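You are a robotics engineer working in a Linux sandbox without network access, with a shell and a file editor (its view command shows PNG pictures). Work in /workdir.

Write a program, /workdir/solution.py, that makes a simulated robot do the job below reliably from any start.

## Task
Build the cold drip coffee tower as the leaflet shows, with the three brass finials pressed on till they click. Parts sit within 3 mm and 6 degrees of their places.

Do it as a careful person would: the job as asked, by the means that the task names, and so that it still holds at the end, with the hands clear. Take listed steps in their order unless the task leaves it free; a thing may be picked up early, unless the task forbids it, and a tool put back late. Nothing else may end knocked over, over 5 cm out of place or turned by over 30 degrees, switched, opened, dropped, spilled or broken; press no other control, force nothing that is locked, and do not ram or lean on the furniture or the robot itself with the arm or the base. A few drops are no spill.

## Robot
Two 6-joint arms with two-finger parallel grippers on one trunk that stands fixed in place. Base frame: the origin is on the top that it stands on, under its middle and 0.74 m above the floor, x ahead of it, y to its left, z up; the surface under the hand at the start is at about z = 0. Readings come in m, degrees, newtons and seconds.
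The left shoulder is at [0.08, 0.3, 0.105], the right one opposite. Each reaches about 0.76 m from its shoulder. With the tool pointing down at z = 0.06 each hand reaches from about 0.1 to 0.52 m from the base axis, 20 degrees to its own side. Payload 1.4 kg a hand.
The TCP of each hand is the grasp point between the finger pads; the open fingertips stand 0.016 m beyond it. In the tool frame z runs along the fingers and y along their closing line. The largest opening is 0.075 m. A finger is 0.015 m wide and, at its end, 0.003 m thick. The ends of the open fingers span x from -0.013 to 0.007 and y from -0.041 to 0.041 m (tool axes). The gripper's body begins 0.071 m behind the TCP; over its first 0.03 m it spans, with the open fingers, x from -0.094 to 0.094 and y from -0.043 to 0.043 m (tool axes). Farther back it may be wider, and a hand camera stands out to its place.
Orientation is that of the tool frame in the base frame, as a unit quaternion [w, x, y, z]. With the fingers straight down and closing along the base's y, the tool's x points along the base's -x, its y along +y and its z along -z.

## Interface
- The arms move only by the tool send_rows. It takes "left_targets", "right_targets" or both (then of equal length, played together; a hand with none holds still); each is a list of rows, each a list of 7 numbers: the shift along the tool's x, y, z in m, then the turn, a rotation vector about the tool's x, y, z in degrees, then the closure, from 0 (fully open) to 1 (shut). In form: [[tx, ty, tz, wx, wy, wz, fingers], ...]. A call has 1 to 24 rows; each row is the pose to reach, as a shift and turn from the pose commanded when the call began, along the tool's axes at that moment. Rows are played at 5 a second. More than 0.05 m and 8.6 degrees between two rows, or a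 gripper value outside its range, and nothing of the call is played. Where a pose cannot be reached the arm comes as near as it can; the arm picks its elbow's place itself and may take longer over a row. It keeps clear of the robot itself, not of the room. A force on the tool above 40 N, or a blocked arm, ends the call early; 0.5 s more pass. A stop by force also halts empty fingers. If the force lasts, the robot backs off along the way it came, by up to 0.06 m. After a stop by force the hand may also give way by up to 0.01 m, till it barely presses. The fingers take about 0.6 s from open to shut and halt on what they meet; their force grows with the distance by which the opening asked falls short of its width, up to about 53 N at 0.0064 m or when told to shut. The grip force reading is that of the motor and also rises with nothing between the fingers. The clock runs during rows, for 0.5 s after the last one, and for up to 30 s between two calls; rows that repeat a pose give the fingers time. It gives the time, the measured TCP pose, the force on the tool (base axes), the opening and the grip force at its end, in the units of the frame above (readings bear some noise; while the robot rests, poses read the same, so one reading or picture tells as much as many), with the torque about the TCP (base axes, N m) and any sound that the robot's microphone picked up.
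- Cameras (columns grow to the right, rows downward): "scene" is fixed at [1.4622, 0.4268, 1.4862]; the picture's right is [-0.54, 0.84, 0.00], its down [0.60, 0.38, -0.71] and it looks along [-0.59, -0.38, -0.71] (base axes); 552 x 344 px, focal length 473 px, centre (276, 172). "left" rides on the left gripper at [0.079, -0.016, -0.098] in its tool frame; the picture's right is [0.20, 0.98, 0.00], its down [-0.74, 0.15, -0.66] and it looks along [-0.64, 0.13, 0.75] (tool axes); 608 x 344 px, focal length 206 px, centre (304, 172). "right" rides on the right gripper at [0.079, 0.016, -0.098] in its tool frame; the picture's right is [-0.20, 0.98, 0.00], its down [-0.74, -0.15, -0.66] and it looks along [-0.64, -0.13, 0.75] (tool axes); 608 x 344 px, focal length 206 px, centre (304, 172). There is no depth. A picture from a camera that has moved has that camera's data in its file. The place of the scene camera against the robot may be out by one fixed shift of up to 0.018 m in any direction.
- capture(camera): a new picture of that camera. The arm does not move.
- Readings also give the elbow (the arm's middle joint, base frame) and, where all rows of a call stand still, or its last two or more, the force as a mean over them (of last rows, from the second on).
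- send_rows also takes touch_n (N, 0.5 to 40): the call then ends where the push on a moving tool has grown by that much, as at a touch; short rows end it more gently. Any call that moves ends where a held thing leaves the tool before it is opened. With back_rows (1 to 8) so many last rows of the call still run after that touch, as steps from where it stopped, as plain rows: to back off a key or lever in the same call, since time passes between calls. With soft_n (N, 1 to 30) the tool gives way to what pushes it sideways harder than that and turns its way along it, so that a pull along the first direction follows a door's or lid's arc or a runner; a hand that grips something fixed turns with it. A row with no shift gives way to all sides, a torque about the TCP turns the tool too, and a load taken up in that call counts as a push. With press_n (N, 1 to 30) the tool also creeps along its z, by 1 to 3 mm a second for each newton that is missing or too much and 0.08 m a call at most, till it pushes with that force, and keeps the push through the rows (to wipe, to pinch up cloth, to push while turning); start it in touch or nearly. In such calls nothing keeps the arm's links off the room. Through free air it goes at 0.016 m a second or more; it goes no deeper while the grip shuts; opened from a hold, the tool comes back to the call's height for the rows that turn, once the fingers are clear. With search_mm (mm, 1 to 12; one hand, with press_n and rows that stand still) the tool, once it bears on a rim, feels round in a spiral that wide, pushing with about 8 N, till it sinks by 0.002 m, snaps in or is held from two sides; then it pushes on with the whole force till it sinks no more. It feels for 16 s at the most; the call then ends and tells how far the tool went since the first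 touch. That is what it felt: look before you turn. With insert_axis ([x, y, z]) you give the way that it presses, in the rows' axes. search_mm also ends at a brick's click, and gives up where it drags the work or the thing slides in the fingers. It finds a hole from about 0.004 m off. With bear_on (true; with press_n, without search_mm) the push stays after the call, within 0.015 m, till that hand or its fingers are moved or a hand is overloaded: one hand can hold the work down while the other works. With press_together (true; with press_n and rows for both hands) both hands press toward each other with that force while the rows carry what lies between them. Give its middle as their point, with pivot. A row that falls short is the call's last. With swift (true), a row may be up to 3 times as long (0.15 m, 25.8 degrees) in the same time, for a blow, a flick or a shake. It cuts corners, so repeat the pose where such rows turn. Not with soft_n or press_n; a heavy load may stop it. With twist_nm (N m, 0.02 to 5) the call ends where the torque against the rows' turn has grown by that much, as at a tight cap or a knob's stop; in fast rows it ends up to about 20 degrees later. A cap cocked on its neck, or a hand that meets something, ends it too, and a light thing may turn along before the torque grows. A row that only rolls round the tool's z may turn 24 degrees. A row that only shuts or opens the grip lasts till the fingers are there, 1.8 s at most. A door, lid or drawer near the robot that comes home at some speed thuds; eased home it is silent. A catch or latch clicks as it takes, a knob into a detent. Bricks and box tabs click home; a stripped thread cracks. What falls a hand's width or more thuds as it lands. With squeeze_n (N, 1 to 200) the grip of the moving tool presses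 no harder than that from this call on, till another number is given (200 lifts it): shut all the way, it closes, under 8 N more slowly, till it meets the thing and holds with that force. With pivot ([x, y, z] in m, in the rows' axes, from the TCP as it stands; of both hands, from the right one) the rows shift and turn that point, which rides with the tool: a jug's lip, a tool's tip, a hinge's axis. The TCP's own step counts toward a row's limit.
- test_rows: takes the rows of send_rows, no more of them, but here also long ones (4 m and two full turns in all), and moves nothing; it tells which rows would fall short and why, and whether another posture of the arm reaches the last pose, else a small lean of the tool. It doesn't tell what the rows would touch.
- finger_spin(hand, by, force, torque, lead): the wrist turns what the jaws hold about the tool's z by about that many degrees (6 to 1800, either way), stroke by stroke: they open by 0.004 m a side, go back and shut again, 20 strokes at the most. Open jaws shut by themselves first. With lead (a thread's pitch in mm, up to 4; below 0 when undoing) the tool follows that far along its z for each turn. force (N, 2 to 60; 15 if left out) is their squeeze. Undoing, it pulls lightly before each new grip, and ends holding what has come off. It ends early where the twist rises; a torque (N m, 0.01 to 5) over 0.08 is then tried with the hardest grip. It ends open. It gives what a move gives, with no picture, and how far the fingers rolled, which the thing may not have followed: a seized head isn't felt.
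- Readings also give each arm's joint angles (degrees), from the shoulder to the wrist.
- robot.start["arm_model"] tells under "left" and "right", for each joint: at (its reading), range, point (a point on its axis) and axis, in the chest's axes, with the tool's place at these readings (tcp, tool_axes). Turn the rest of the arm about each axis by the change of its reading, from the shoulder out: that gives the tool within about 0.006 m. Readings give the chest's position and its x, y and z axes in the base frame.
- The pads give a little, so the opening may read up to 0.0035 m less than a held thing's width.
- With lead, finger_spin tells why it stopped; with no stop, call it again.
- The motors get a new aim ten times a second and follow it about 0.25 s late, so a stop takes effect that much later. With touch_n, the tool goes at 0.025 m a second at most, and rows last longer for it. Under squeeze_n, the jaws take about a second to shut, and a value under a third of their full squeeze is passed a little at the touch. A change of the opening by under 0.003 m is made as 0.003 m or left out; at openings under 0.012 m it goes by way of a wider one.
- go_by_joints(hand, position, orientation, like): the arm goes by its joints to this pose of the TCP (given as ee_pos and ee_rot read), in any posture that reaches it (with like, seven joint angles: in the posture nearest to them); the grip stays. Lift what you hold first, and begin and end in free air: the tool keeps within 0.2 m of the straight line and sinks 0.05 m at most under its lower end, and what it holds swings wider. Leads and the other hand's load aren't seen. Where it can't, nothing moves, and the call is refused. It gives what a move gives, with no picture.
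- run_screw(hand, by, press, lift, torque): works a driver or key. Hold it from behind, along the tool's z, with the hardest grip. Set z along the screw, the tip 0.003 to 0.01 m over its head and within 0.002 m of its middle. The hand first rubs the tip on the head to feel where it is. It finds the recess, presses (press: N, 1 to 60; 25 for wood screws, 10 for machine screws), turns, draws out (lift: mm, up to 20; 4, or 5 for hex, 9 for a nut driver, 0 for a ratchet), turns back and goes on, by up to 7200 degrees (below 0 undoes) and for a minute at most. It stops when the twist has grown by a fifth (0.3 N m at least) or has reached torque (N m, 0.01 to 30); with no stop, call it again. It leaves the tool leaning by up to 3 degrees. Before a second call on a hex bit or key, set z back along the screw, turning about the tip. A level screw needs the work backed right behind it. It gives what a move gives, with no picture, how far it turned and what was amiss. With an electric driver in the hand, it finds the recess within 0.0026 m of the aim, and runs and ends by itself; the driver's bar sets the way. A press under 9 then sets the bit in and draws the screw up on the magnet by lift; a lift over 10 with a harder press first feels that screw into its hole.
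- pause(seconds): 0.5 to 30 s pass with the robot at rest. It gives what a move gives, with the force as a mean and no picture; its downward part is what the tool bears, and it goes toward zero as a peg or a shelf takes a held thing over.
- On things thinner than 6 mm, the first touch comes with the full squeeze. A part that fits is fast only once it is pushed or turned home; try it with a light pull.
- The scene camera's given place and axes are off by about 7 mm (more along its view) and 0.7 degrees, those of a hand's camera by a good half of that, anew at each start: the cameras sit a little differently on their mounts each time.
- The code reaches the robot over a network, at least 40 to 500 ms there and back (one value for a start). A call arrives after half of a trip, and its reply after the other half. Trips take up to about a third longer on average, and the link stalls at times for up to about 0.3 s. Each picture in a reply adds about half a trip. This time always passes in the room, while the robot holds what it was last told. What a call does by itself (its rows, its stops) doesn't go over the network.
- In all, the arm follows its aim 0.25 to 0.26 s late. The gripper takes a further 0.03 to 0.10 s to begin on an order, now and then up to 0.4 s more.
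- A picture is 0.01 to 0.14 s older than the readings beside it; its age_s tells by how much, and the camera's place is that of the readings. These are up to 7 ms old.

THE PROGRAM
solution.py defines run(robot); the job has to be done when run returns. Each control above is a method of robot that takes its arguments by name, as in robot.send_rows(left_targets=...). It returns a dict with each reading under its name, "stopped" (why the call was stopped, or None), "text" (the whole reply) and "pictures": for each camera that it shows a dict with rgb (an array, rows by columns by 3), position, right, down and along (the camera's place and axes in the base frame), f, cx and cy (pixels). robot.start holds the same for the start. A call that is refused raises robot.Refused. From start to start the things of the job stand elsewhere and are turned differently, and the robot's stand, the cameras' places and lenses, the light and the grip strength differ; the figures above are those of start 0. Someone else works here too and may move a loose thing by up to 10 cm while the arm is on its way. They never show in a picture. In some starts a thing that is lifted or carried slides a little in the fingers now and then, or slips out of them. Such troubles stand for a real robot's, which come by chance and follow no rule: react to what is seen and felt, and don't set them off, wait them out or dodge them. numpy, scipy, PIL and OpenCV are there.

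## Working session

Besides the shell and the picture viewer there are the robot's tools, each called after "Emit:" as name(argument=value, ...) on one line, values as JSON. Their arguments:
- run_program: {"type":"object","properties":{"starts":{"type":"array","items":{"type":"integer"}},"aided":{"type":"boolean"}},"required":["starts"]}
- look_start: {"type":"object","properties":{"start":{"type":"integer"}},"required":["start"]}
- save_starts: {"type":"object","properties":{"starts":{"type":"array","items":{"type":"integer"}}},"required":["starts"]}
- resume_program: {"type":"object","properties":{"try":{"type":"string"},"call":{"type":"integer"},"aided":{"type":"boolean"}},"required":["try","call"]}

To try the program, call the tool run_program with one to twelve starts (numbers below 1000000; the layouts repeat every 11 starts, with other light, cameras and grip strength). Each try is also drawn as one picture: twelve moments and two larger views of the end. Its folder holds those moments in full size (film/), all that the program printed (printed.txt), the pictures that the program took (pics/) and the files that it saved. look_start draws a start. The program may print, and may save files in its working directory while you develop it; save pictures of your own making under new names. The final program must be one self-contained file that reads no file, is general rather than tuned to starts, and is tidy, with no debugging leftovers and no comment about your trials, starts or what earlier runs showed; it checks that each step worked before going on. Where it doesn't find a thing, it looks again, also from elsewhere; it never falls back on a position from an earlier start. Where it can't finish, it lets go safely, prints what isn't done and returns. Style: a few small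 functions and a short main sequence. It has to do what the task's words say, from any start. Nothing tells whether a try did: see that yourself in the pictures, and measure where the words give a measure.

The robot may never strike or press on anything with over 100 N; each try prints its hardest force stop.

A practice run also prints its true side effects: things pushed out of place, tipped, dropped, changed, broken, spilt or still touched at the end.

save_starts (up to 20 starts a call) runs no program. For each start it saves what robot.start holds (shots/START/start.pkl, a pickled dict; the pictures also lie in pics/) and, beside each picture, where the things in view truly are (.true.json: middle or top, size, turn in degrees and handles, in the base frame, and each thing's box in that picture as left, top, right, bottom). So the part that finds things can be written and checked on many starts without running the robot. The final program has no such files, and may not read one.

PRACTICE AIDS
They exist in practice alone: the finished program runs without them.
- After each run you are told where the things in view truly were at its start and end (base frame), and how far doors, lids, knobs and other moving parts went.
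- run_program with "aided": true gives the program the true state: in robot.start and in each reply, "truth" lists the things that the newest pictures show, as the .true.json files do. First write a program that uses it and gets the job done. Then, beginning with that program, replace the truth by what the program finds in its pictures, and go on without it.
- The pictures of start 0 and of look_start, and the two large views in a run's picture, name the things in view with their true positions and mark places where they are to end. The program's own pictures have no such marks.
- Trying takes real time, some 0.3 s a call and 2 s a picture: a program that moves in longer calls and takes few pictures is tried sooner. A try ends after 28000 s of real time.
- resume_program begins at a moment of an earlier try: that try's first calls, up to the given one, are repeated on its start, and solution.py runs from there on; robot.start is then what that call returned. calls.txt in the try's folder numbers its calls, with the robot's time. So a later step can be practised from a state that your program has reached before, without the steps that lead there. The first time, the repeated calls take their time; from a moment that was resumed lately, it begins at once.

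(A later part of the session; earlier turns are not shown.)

View /workdir/v/a.png

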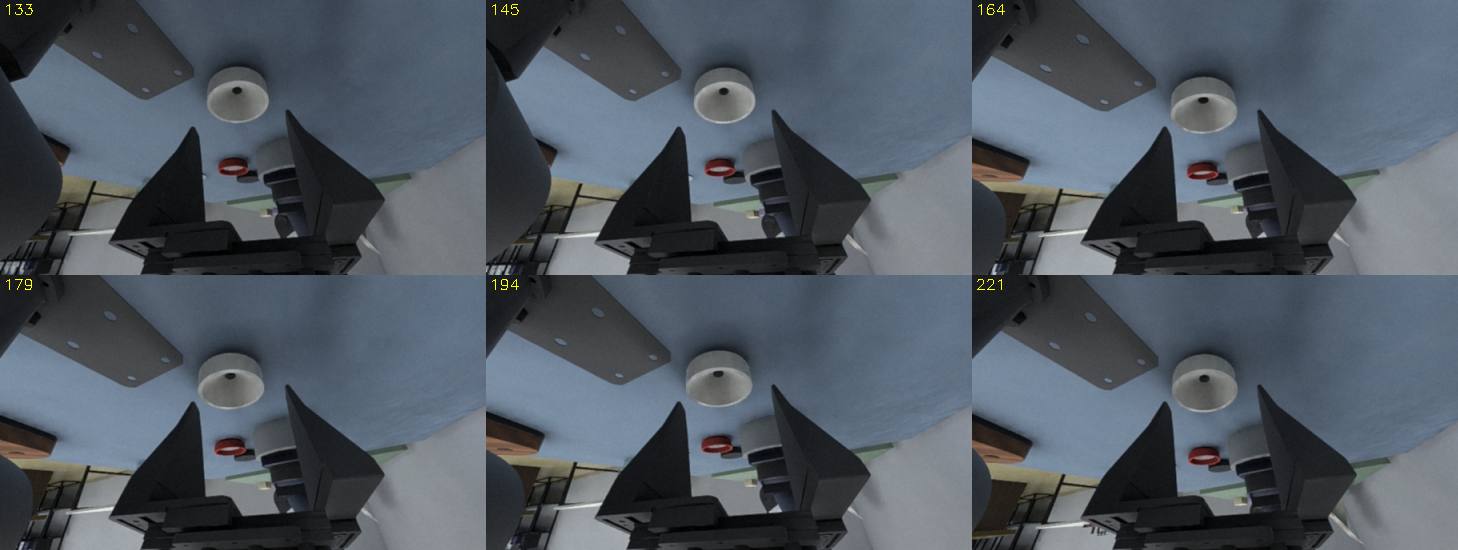

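View /workdir/runs/072_start126/film.png

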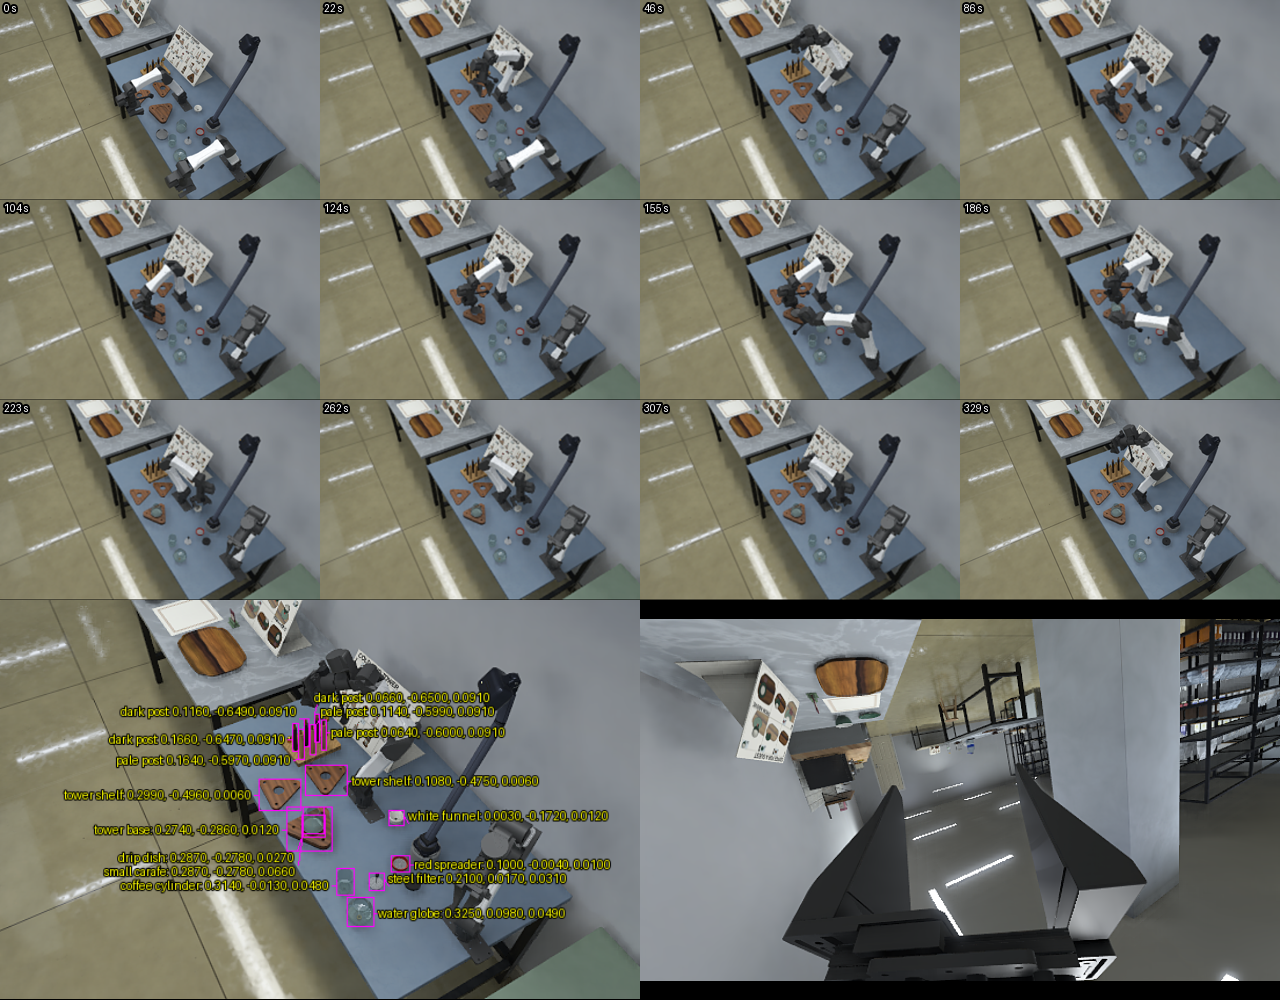

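```bash
cd /workdir; ls; wc -l src/*; cat src/p6*
```

```text
__pycache__
dev
pics
runs
say.txt
shots
solution.py
src
start0
v
   154 src/p1_frames.py
   174 src/p2_shapes.py
   220 src/p3_belief.py
   221 src/p4_vision.py
   214 src/p5_scene.py
   151 src/p6_motion.py
   260 src/p7_finding.py
   493 src/p8_skills.py
   176 src/p9_main.py
  2063 total
# ---------------------------------------------------------------- moving

BACKLASH = np.array([0.17, 0.32, 0.36, 0.28, 0.2, 0.18])  # command that friction swallows when a joint reverses
FULL_OPENING = 0.075
PARKED = np.array([-20, -25, 65, 78, 90, 0])


def row_length(arm, joints):
    """The steps between true postures, each as a share of the longest row that is used.

    Folded or stretched far, the links stand many degrees off their readings, and that can change only slowly.
    """
    tools = forward(arm.hand, joints)[6]
    spin = np.degrees(Rotation.from_matrix((inv(tools[:-1]) @ tools[1:])[:, :3, :3]).magnitude())
    stride, creep = (abs(np.diff(angles, axis=0)).max(1) for angles in (joints, arm.physical(joints) - joints))
    length = norm(np.diff(tools[:, :3, 3], axis=0), axis=1)
    return np.max([length / 0.045, spin / 7.5, stride / 11, creep / 0.9], axis=0)


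def send(scene, arm, commands):
    """Plays a list of joint commands as rows, and raises if the arm is stopped or cannot follow."""
    line = np.array([arm.command, *commands])
    lengths = row_length(arm, line - arm.joints + arm.true_joints)
    line = np.concatenate([np.linspace(start, end, 2 + int(length))[1:]
                           for start, end, length in zip(line, line[1:], lengths)])
    for batch in np.split(line, range(24, len(line), 24)):
        twists = map(to_twist, inv(forward(arm.hand, arm.command)[6]) @ forward(arm.hand, batch)[6])
        rows = [[*twist[:3].tolist(), *np.degrees(twist[3:]).tolist(), arm.closure] for twist in twists]
        reply = scene.reply = scene.robot.send_rows(**{arm.hand + '_targets': rows})
        for step in np.diff([arm.command, *batch], axis=0):
            arm.way = np.where(abs(step) > 0.02, np.sign(step), arm.way)
        scene.stand_as(reply)
        halted = reply['stopped'] or 'out of reach' in reply['text'] and 'the arm fell short'
        arm.command = arm.joints if halted else batch[-1]
        scene.clicks += any(sound in str(reply.get('heard')) for sound in ('snap', 'click'))
        scene.knocks += any(cause in str(reply['stopped']) for cause in ('outside', 'force'))
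        if arm.load and arm.opening < 0.5 * arm.width:
            arm.load.lose()
            arm.load, halted = None, 'the part has slipped out of the fingers'
        if halted:
            arm.adrift = True
            raise Trouble(halted)
    return reply


def renew_command(scene, arm):
    """A stop leaves the command only roughly known. This commands the arm outright to where it stands."""
    position, orientation, like = (scene.reply[arm.hand + name] for name in ('_ee_pos', '_ee_rot', '_joint angles'))
    with contextlib.suppress(scene.robot.Refused):
        scene.reply = scene.robot.go_by_joints(hand=arm.hand, position=position, orientation=orientation, like=like)
        arm.command, arm.adrift = arm.joints, False
        scene.stand_as(scene.reply)
        say('renewed', (arm.command - arm.joints).round(1))


def travel(scene, arm, goal):
    """Takes the arm to a posture by a free way, slowly near both ends."""
    if arm.adrift and arm.headroom(arm.true_joints).min() > 4:
        renew_command(scene, arm)
    path = route(Space(scene, arm), arm.true_joints, goal)
    fine = np.concatenate([between(start, end, 0.002)[1:] for start, end in zip(path, path[1:])])
    step = row_length(arm, np.array([path[0], *fine]))
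    pace = np.minimum(0.22 + 0.3 * np.minimum(step.cumsum(), step.sum() - step.cumsum()), 0.8)
    rows = np.flatnonzero(np.diff(np.floor((step / pace).cumsum())))
    lag = arm.command - arm.joints - arm.way * BACKLASH / 2
    arm.loosen(1)
    send(scene, arm, [arm.reading_for(fine[row]) + lag * (1 - row / len(fine)) for row in [*rows, len(fine) - 1]])


def park(scene, arm):
    """Folds the arm up high, turned to where it is clear of things."""
    postures = PARKED + np.outer(np.array([0, -25, 25, -50, 50]) - 40 * (arm.hand == 'right'), np.eye(6)[0])
    travel(scene, arm, postures[Space(scene, arm).gaps(postures)[0].argmax()])


def straight(arm, twist, shares):
    """The postures at these shares of a straight move of the tool, and the longest stride of a joint among them."""
    line = arm.reach(np.array([arm.pose @ from_twist(twist * share) for share in shares]))
    stride = abs(np.diff([arm.true_joints, *line], axis=0)).max()
    if not stride < 25:
        raise Unreachable('out of reach')
    return line, stride


def glide(scene, arm, tool, pace=0.008):
    """Moves the tool straight to a frame near by, allowing for the joints' friction.

    Where the joints have far to turn for it, they get more rows, and time to come to rest.
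    """
    twist = to_twist(inv(arm.pose) @ tool)
    count = 1 + int(max(norm(twist[:3]), 0.15 * norm(twist[3:])) / pace)
    line, stride = straight(arm, twist, np.linspace(0, 1, count + 1)[1:])
    if stride > 3:
        line, _ = straight(arm, twist, [*np.linspace(0, 1, int(count * stride / 1.5) + 1)[1:], 1, 1])
    change = line - arm.true_joints
    reverses = (abs(change[-1]) > 0.12) & (np.sign(change[-1]) != arm.way)
    commands = arm.command + change + reverses * np.sign(change[-1]) * BACKLASH
    return send(scene, arm, np.clip(commands, LIMITS[0] + 0.1, LIMITS[1] - 0.1))


def come_to_rest(scene, arm):
    """Waits while the tool is far from its command and still moves, as it may when the elbow is nearly straight."""
    for _ in range(3):
        before = arm.pose
        if apart(*forward(arm.hand, np.array([arm.command, arm.joints]))[6]) > 0.006:
            send(scene, arm, [arm.command] * 3)
            say('resting', round(1000 * apart(before, arm.pose), 1), (arm.command - arm.joints).round(1))
        if apart(before, arm.pose) < 0.001:
            break


def settle(scene, arm, thing, goal, within, pace=0.008):
    """Glides until the fingers, or what they hold, are believed to stand in the goal frame; returns the rest.

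    After a glide that has overshot, the next is shortened in proportion.
    """
    last = np.zeros(3)
    for glides_left in (3, 2, 1, 0):
        hold = inv(thing.pose) @ arm.pose
        aim = arm.relieved(goal @ hold, goal) @ inv(hold)
        rest, step = apart(thing.pose, aim), (aim - thing.pose)[:3, 3]
        if rest < within or not glides_left:
            return rest
        share = 1 / np.clip(1 - step @ last / (last @ last + MM ** 2), 1, 2.5)
        last, tool = share * step, thing.pose @ from_twist(share * to_twist(inv(thing.pose) @ aim)) @ hold
        if norm(glide(scene, arm, tool, pace)[arm.hand + '_ft_force']) > 20:
            push(scene, arm, goal[:3, 3], np.zeros(3))
            raise Trouble('something is in the way')
        come_to_rest(scene, arm)


def yielding(arm, joints, point, force):
    """How many degrees each soft joint gives as the tool presses on a point with this force."""
    return np.r_[force, np.cross(point, force)] @ joint_twists(arm.hand, arm.frames(joints)) / STIFFNESS


def push(scene, arm, point, force):
    """Sets the command so far beyond the readings that the tool presses on a point with this force."""
    command = np.clip(arm.joints + yielding(arm, arm.true_joints, point, force), LIMITS[0] + 0.1, LIMITS[1] - 0.1)
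    return send(scene, arm, np.linspace(arm.command, command, 3 + int(abs(command - arm.command).max() / 2))[1:])


def set_jaws(scene, arm, opening):
    arm.closure = float(np.clip(1 - opening / FULL_OPENING, 0, 1))
    send(scene, arm, [arm.command] * 2)


def look(scene, arm):
    return View(scene, arm, scene.robot.capture(camera=arm.hand)['pictures'][arm.hand])
```

```bash
cd /workdir; cat src/p5*
```

```text
# ---------------------------------------------------------------- planning

KEEP_OUT = 0.032  # the arms refuse to come closer than this to the robot's other parts
LEVER = np.array([7, 7, 6, 4, 3, 2]) * MM  # about how far a degree of each joint moves the hand
# What stands on the table, in groups that are sought together; and what stands in the rack, and where.
INVENTORY = [['base', 'shelf', 'shelf'], ['rack', 'leaflet'], ['drip dish', 'funnel', 'filter', 'spreader', 'lid'],
             ['carafe', 'coffee cylinder', 'globe']]
STOCK = [(kind, shift(x, y, z))
         for kind, y, z in (('dark post', 0, 0.022), ('pale post', 0.05, 0.008), ('finial', -0.05, 0.022))
         for x in (-0.026, 0.024, 0.074)] + [('needle', shift(-0.074, 0, 0.004))]


class Scene:
    def __init__(self, robot):
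        self.robot, self.reply, self.belief, self.site = robot, robot.start, Belief(), None
        self.ground = []  # places that are known to be on the table
        self.clicks = self.knocks = self.failures = 0
        self.arms = {hand: Arm(self.belief, hand, robot.start) for hand in MIRROR}
        self.worker = self.arms['right']  # the left arm works only to fetch what this one cannot get at
        self.mast = Mast(self.belief, robot.start['pictures']['scene'])
        self.safe_height = 0.27  # above all that may stand where it is not believed to
        self.things = [Thing(self.belief, kind) for kinds in INVENTORY for kind in kinds]
        rack, = self.every('rack')
        rack.put(self.belief, np.eye(4), np.zeros(6))
        for kind, offset in STOCK:
            self.things.append(Thing(self.belief, kind, offset))
            self.things[-1].put(rack, offset, spread(1.5, 1, 1, 0))
        rack.parent = None

    def stand_as(self, reply):
        for arm in self.arms.values():
            arm.read(reply)

    def every(self, *kinds):
        return [thing for thing in self.things if thing.kind in kinds]

    def gap(self, thing, poses):
        """How far a thing would keep from all others in a pose, or in each of a stack of them."""
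        return np.min([other.shape.distance(carry(inv(other.pose) @ poses, thing.shape.dots)).min(-1)
                       for other in self.things if other.known and other is not thing], axis=0)

    def solids(self):
        """Owner, shape and pose of all that is known to stand in the room."""
        solids = [(thing, thing.shape, thing.pose) for thing in self.things if thing.known]
        for arm in self.arms.values():
            solids += [(arm, shape, pose) for shape, pose in arm.bodies(arm.physical(arm.true_joints))]
            solids += [(arm, STAND, MIRROR[arm.hand]), (arm.fingers, arm.fingers.shape, arm.pose)]
        return solids + [(None, POLE, np.eye(4))]


class Space:
    """The room as one arm meets it. What its tool carries may come as close as it likes to the things touched.

    What rides on a lost thing is avoided where it was last. After repeated failures the ease is scattered,
    so that another way gets its turn.
    """

    def __init__(self, scene, arm, touched=(), carried=None, expected=()):
        held = [(thing.shape, inv(arm.pose) @ thing.pose) for thing in (arm.fingers, arm.load) if thing]
        astray = [thing for thing in scene.things if not thing.known and thing.parent and thing.root.hints]
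        self.arm, self.carried, self.safe_height = arm, carried or held, 0.2 if astray else scene.safe_height
        solids = [solid for solid in scene.solids() if solid[0] not in (arm, arm.fingers, arm.load or arm)]
        solids += [(thing, thing.shape, thing.pose) for thing in astray]
        solids += [(None, shape, pose) for shape, pose in expected]
        self.owners, self.touched, self.scatter = [solid[0] for solid in solids], touched, 0.4 * (scene.failures > 1)
        self.obstacles = [(shape, inv(pose)) for _, shape, pose in solids]
        self.balls = np.array([[*carry(pose, shape.middle[None])[0], shape.radius] for _, shape, pose in solids])
        self.robot = np.array([owner not in scene.things for owner in self.owners])
        self.untouched = np.array([owner not in touched for owner in self.owners])

    def nearest(self, shape, pose, gap, which, more=()):
        """Lowers the gap, for a stack of poses of a shape, to its distance from some of the obstacles."""
        middle = carry(pose, shape.middle[None])
        near = (norm(middle - self.balls[:, :3], axis=2) < self.balls[:, 3] + shape.radius + gap[:, None]).any(0)
        for solid, into in [*itertools.compress(self.obstacles, near & which), *more]:
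            close = solid.box_distance(carry(into, middle)[:, 0]) < shape.radius + np.maximum(gap, 0)
            if close.any():
                dots = carry((into @ pose)[close], shape.dots)
                gap[close] = np.minimum(gap[close], solid.distance(dots, np.maximum(gap[close, None], 1e-6)).min(1))
        return gap

    def gaps(self, joints):
        """For a stack of postures: the gap to the nearest thing (0.03 at most), and that to the table.

        The wrist also keeps away from the shoulder's axis, where the arm would swing round.
        """
        arm, real = self.arm, self.arm.physical(joints)
        bodies = arm.bodies(real, self.carried)
        gap = np.minimum(np.minimum(overhang(real), overhang(joints)) - 0.025, 0.03)
        for shape, pose in arm.bodies(real - arm.true_joints + arm.joints, self.carried):
            gap = self.nearest(shape, pose, gap + KEEP_OUT, self.robot) - KEEP_OUT
        own = [(STAND, MIRROR[arm.hand]), (bodies[0][0], inv(bodies[0][1]))]
        for number, (shape, pose) in enumerate(bodies):
            avoided = ~self.robot & (self.untouched | (number < len(LINKS)))
            gap = self.nearest(shape, pose, gap, avoided, own * (number > 1))
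        return gap, np.min([carry(pose, shape.corners)[..., 2].min(1) for shape, pose in bodies[1:]], axis=0)

    def ease(self, tools):
        """How easily rows of tool frames are reached: 1 or more is ample, below 0 is impossible."""
        joints = self.arm.reach(tools)
        ease = np.fmin(self.arm.headroom(joints).min(-1) / 2.5, (overhang(joints) - 0.02) / 0.06).min(1)
        if (ease > 0).any():
            gap, height = self.gaps(joints[ease > 0].reshape(-1, 6))
            least = np.minimum(gap, np.where(height > 0.001, np.inf, height - 0.001)).reshape(-1, tools.shape[1]).min(1)
            ease[ease > 0] = np.minimum(ease[ease > 0], least / 0.015)
        return (np.minimum(ease, 1) + 0.1 * np.minimum(ease, 2)) * RANDOM.uniform(1 - self.scatter, 1, len(ease))

    def open_view(self, eye, target, spare, unless=()):
        """Whether nothing but the things named stands between the eye and what lies within spare of the target."""
        line = np.linspace(eye, target + unit(eye - target) * spare, 40)
        near = (norm(line[:, None] - self.balls[:, :3], axis=2) < self.balls[:, 3]).any(0)
        near &= [owner not in unless for owner in self.owners]
        return all(solid.distance(carry(into, line)).min() > 0.004
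                   for solid, into in itertools.compress(self.obstacles, near))


def off_centre(cameras, target):
    """How far a point lies from the part of the picture that the fingers leave free; 1 is that part's border."""
    right, down, ahead = np.einsum('ni,nij->jn', unit(target - cameras[:, :3, 3]), cameras[:, :3, :3])
    return np.hypot(right / 0.75, (down + 0.33) / 0.28) + 9 * (ahead < 0)


def between(start, end, step):
    return np.linspace(start, end, 2 + int(norm((end - start) * LEVER) / step))


def route(space, start, goal):
    """Postures to pass through, well clear of things and, away from the ends, above all loose parts."""
    ends = np.array([start, goal])
    (end_gaps, end_heights), end_places = space.gaps(ends), space.arm.frames(ends)[6][:, :2, 3]

    def free_part(line):
        gap, height = space.gaps(line)
        away = norm((line[:, None] - ends) * LEVER, axis=2)
        aside = norm(space.arm.frames(line)[6][:, None, :2, 3] - end_places, axis=2)
        free = ((gap > np.minimum(0.027 * care, (end_gaps + 0.2 * care * away).min(1) - 0.001))
                & (height > np.minimum(space.safe_height, (end_heights + 0.7 * care * aside).min(1) - 0.003)))
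        return line[:len(line) if free.all() else free.argmin()]

    def passable(first, last):
        line = between(first, last, 0.015)
        return len(free_part(line[1::4])) == len(line[1::4]) and len(free_part(line)) == len(line)

    for care in (1, 0.6, 0.3):
        path = [start, goal] if passable(start, goal) else grow_trees(free_part, ends)
        if path:
            break
    else:
        raise Unreachable('no free way for the arm')
    for _ in range(40 * (len(path) > 2)):
        first, last = np.sort(RANDOM.choice(len(path) - 1, 2, replace=len(path) < 3))
        cut = [path[i] + (path[i + 1] - path[i]) * np.clip(RANDOM.uniform(-0.4, 1.4), 0, 1) for i in (first, last)]
        if first < last and passable(*cut):
            path = path[:first + 1] + cut + path[last + 1:]
            path = path[:1] + [joints for before, joints in zip(path, path[1:]) if norm(joints - before) > 1e-6]
    return path


def grow_trees(free_part, ends):
    """Grows a random tree from each end until the two meet; each node is the path that leads to it."""
    low = np.maximum(ends.min(0) - [35, 50, 60, 40, 25, 25], LIMITS[0] + 8)
    high = np.minimum(ends.max(0) + [35, 15, 25, 30, 25, 25], LIMITS[1] - 5)
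    trees = [[[ends[0]]], [[ends[1]]]]
    for attempt in range(250):
        aim = RANDOM.uniform(low, high)
        for side, length in ((attempt % 2, 12), (1 - attempt % 2, None)):
            nearest = min(trees[side], key=lambda path: norm((path[-1] - aim) * LEVER))
            line = between(nearest[-1], aim, 0.015)[1:]
            reached = free_part(line[:length])
            if not len(reached):
                break
            trees[side].append(nearest + [reached[-1]])
            if length is None and len(reached) == len(line):
                return trees[0][-1] + trees[1][-1][-2::-1]
            aim = reached[-1]
    return None


def viewpoint(space, target, distance, slope, across=None, spare=0.05, unless=()):
    """A posture from which the camera sees the target from about that far and at about that slope.

    The line of sight is square to the direction across, if one is given.
    """
    arm, found = space.arm, []
    low, high = np.array([[-120, -70, 25, -70, 28, -105], [150 if arm.hand == 'right' else 105, 70, 155, 84, 152, 105]])

    def seeing(joints):
        tools = arm.frames(joints)[6]
        cameras = arm.camera_at(tools)
        sight, astray = target - cameras[:, :3, 3], off_centre(cameras, target)
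        cost = (2 * abs(np.log(norm(sight, axis=1) / distance)) + astray ** 2
                + abs(np.degrees(np.arcsin(-unit(sight)[:, 2])) - slope) / 25
                + 0.6 * norm((joints - arm.true_joints) * LEVER, axis=1))
        if across is not None:
            cost += 1.5 * (unit(sight[:, :2]) @ unit(across[:2])) ** 2
        usable = (astray < 0.9) & (np.minimum(tools[:, 2, 3], cameras[:, 2, 3] - 0.02) > space.safe_height)
        order = np.argsort(cost)
        order = order[usable[order]]
        for first in range(0, min(len(order), 900), 60):
            some = order[first:first + 60]
            gap, height = space.gaps(joints[some])
            for index in some[(gap >= 0.025) & (height > space.safe_height) & (arm.headroom(joints[some]).min(1) > 1)]:
                if space.open_view(cameras[index, :3, 3], target, spare, unless):
                    yield joints[index]

    for scatter in (None, 14, 9, 5):
        trials = (RANDOM.choice(found, 4000) + RANDOM.normal(0, scatter, (4000, 6)) if found
                  else RANDOM.uniform(low, high, (30000, 6)))
        found = list(itertools.islice(seeing(np.clip([*found, *trials], low, high)), 12))
    if not found:
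        raise Unreachable('no place to look from')
    return found[0]
```

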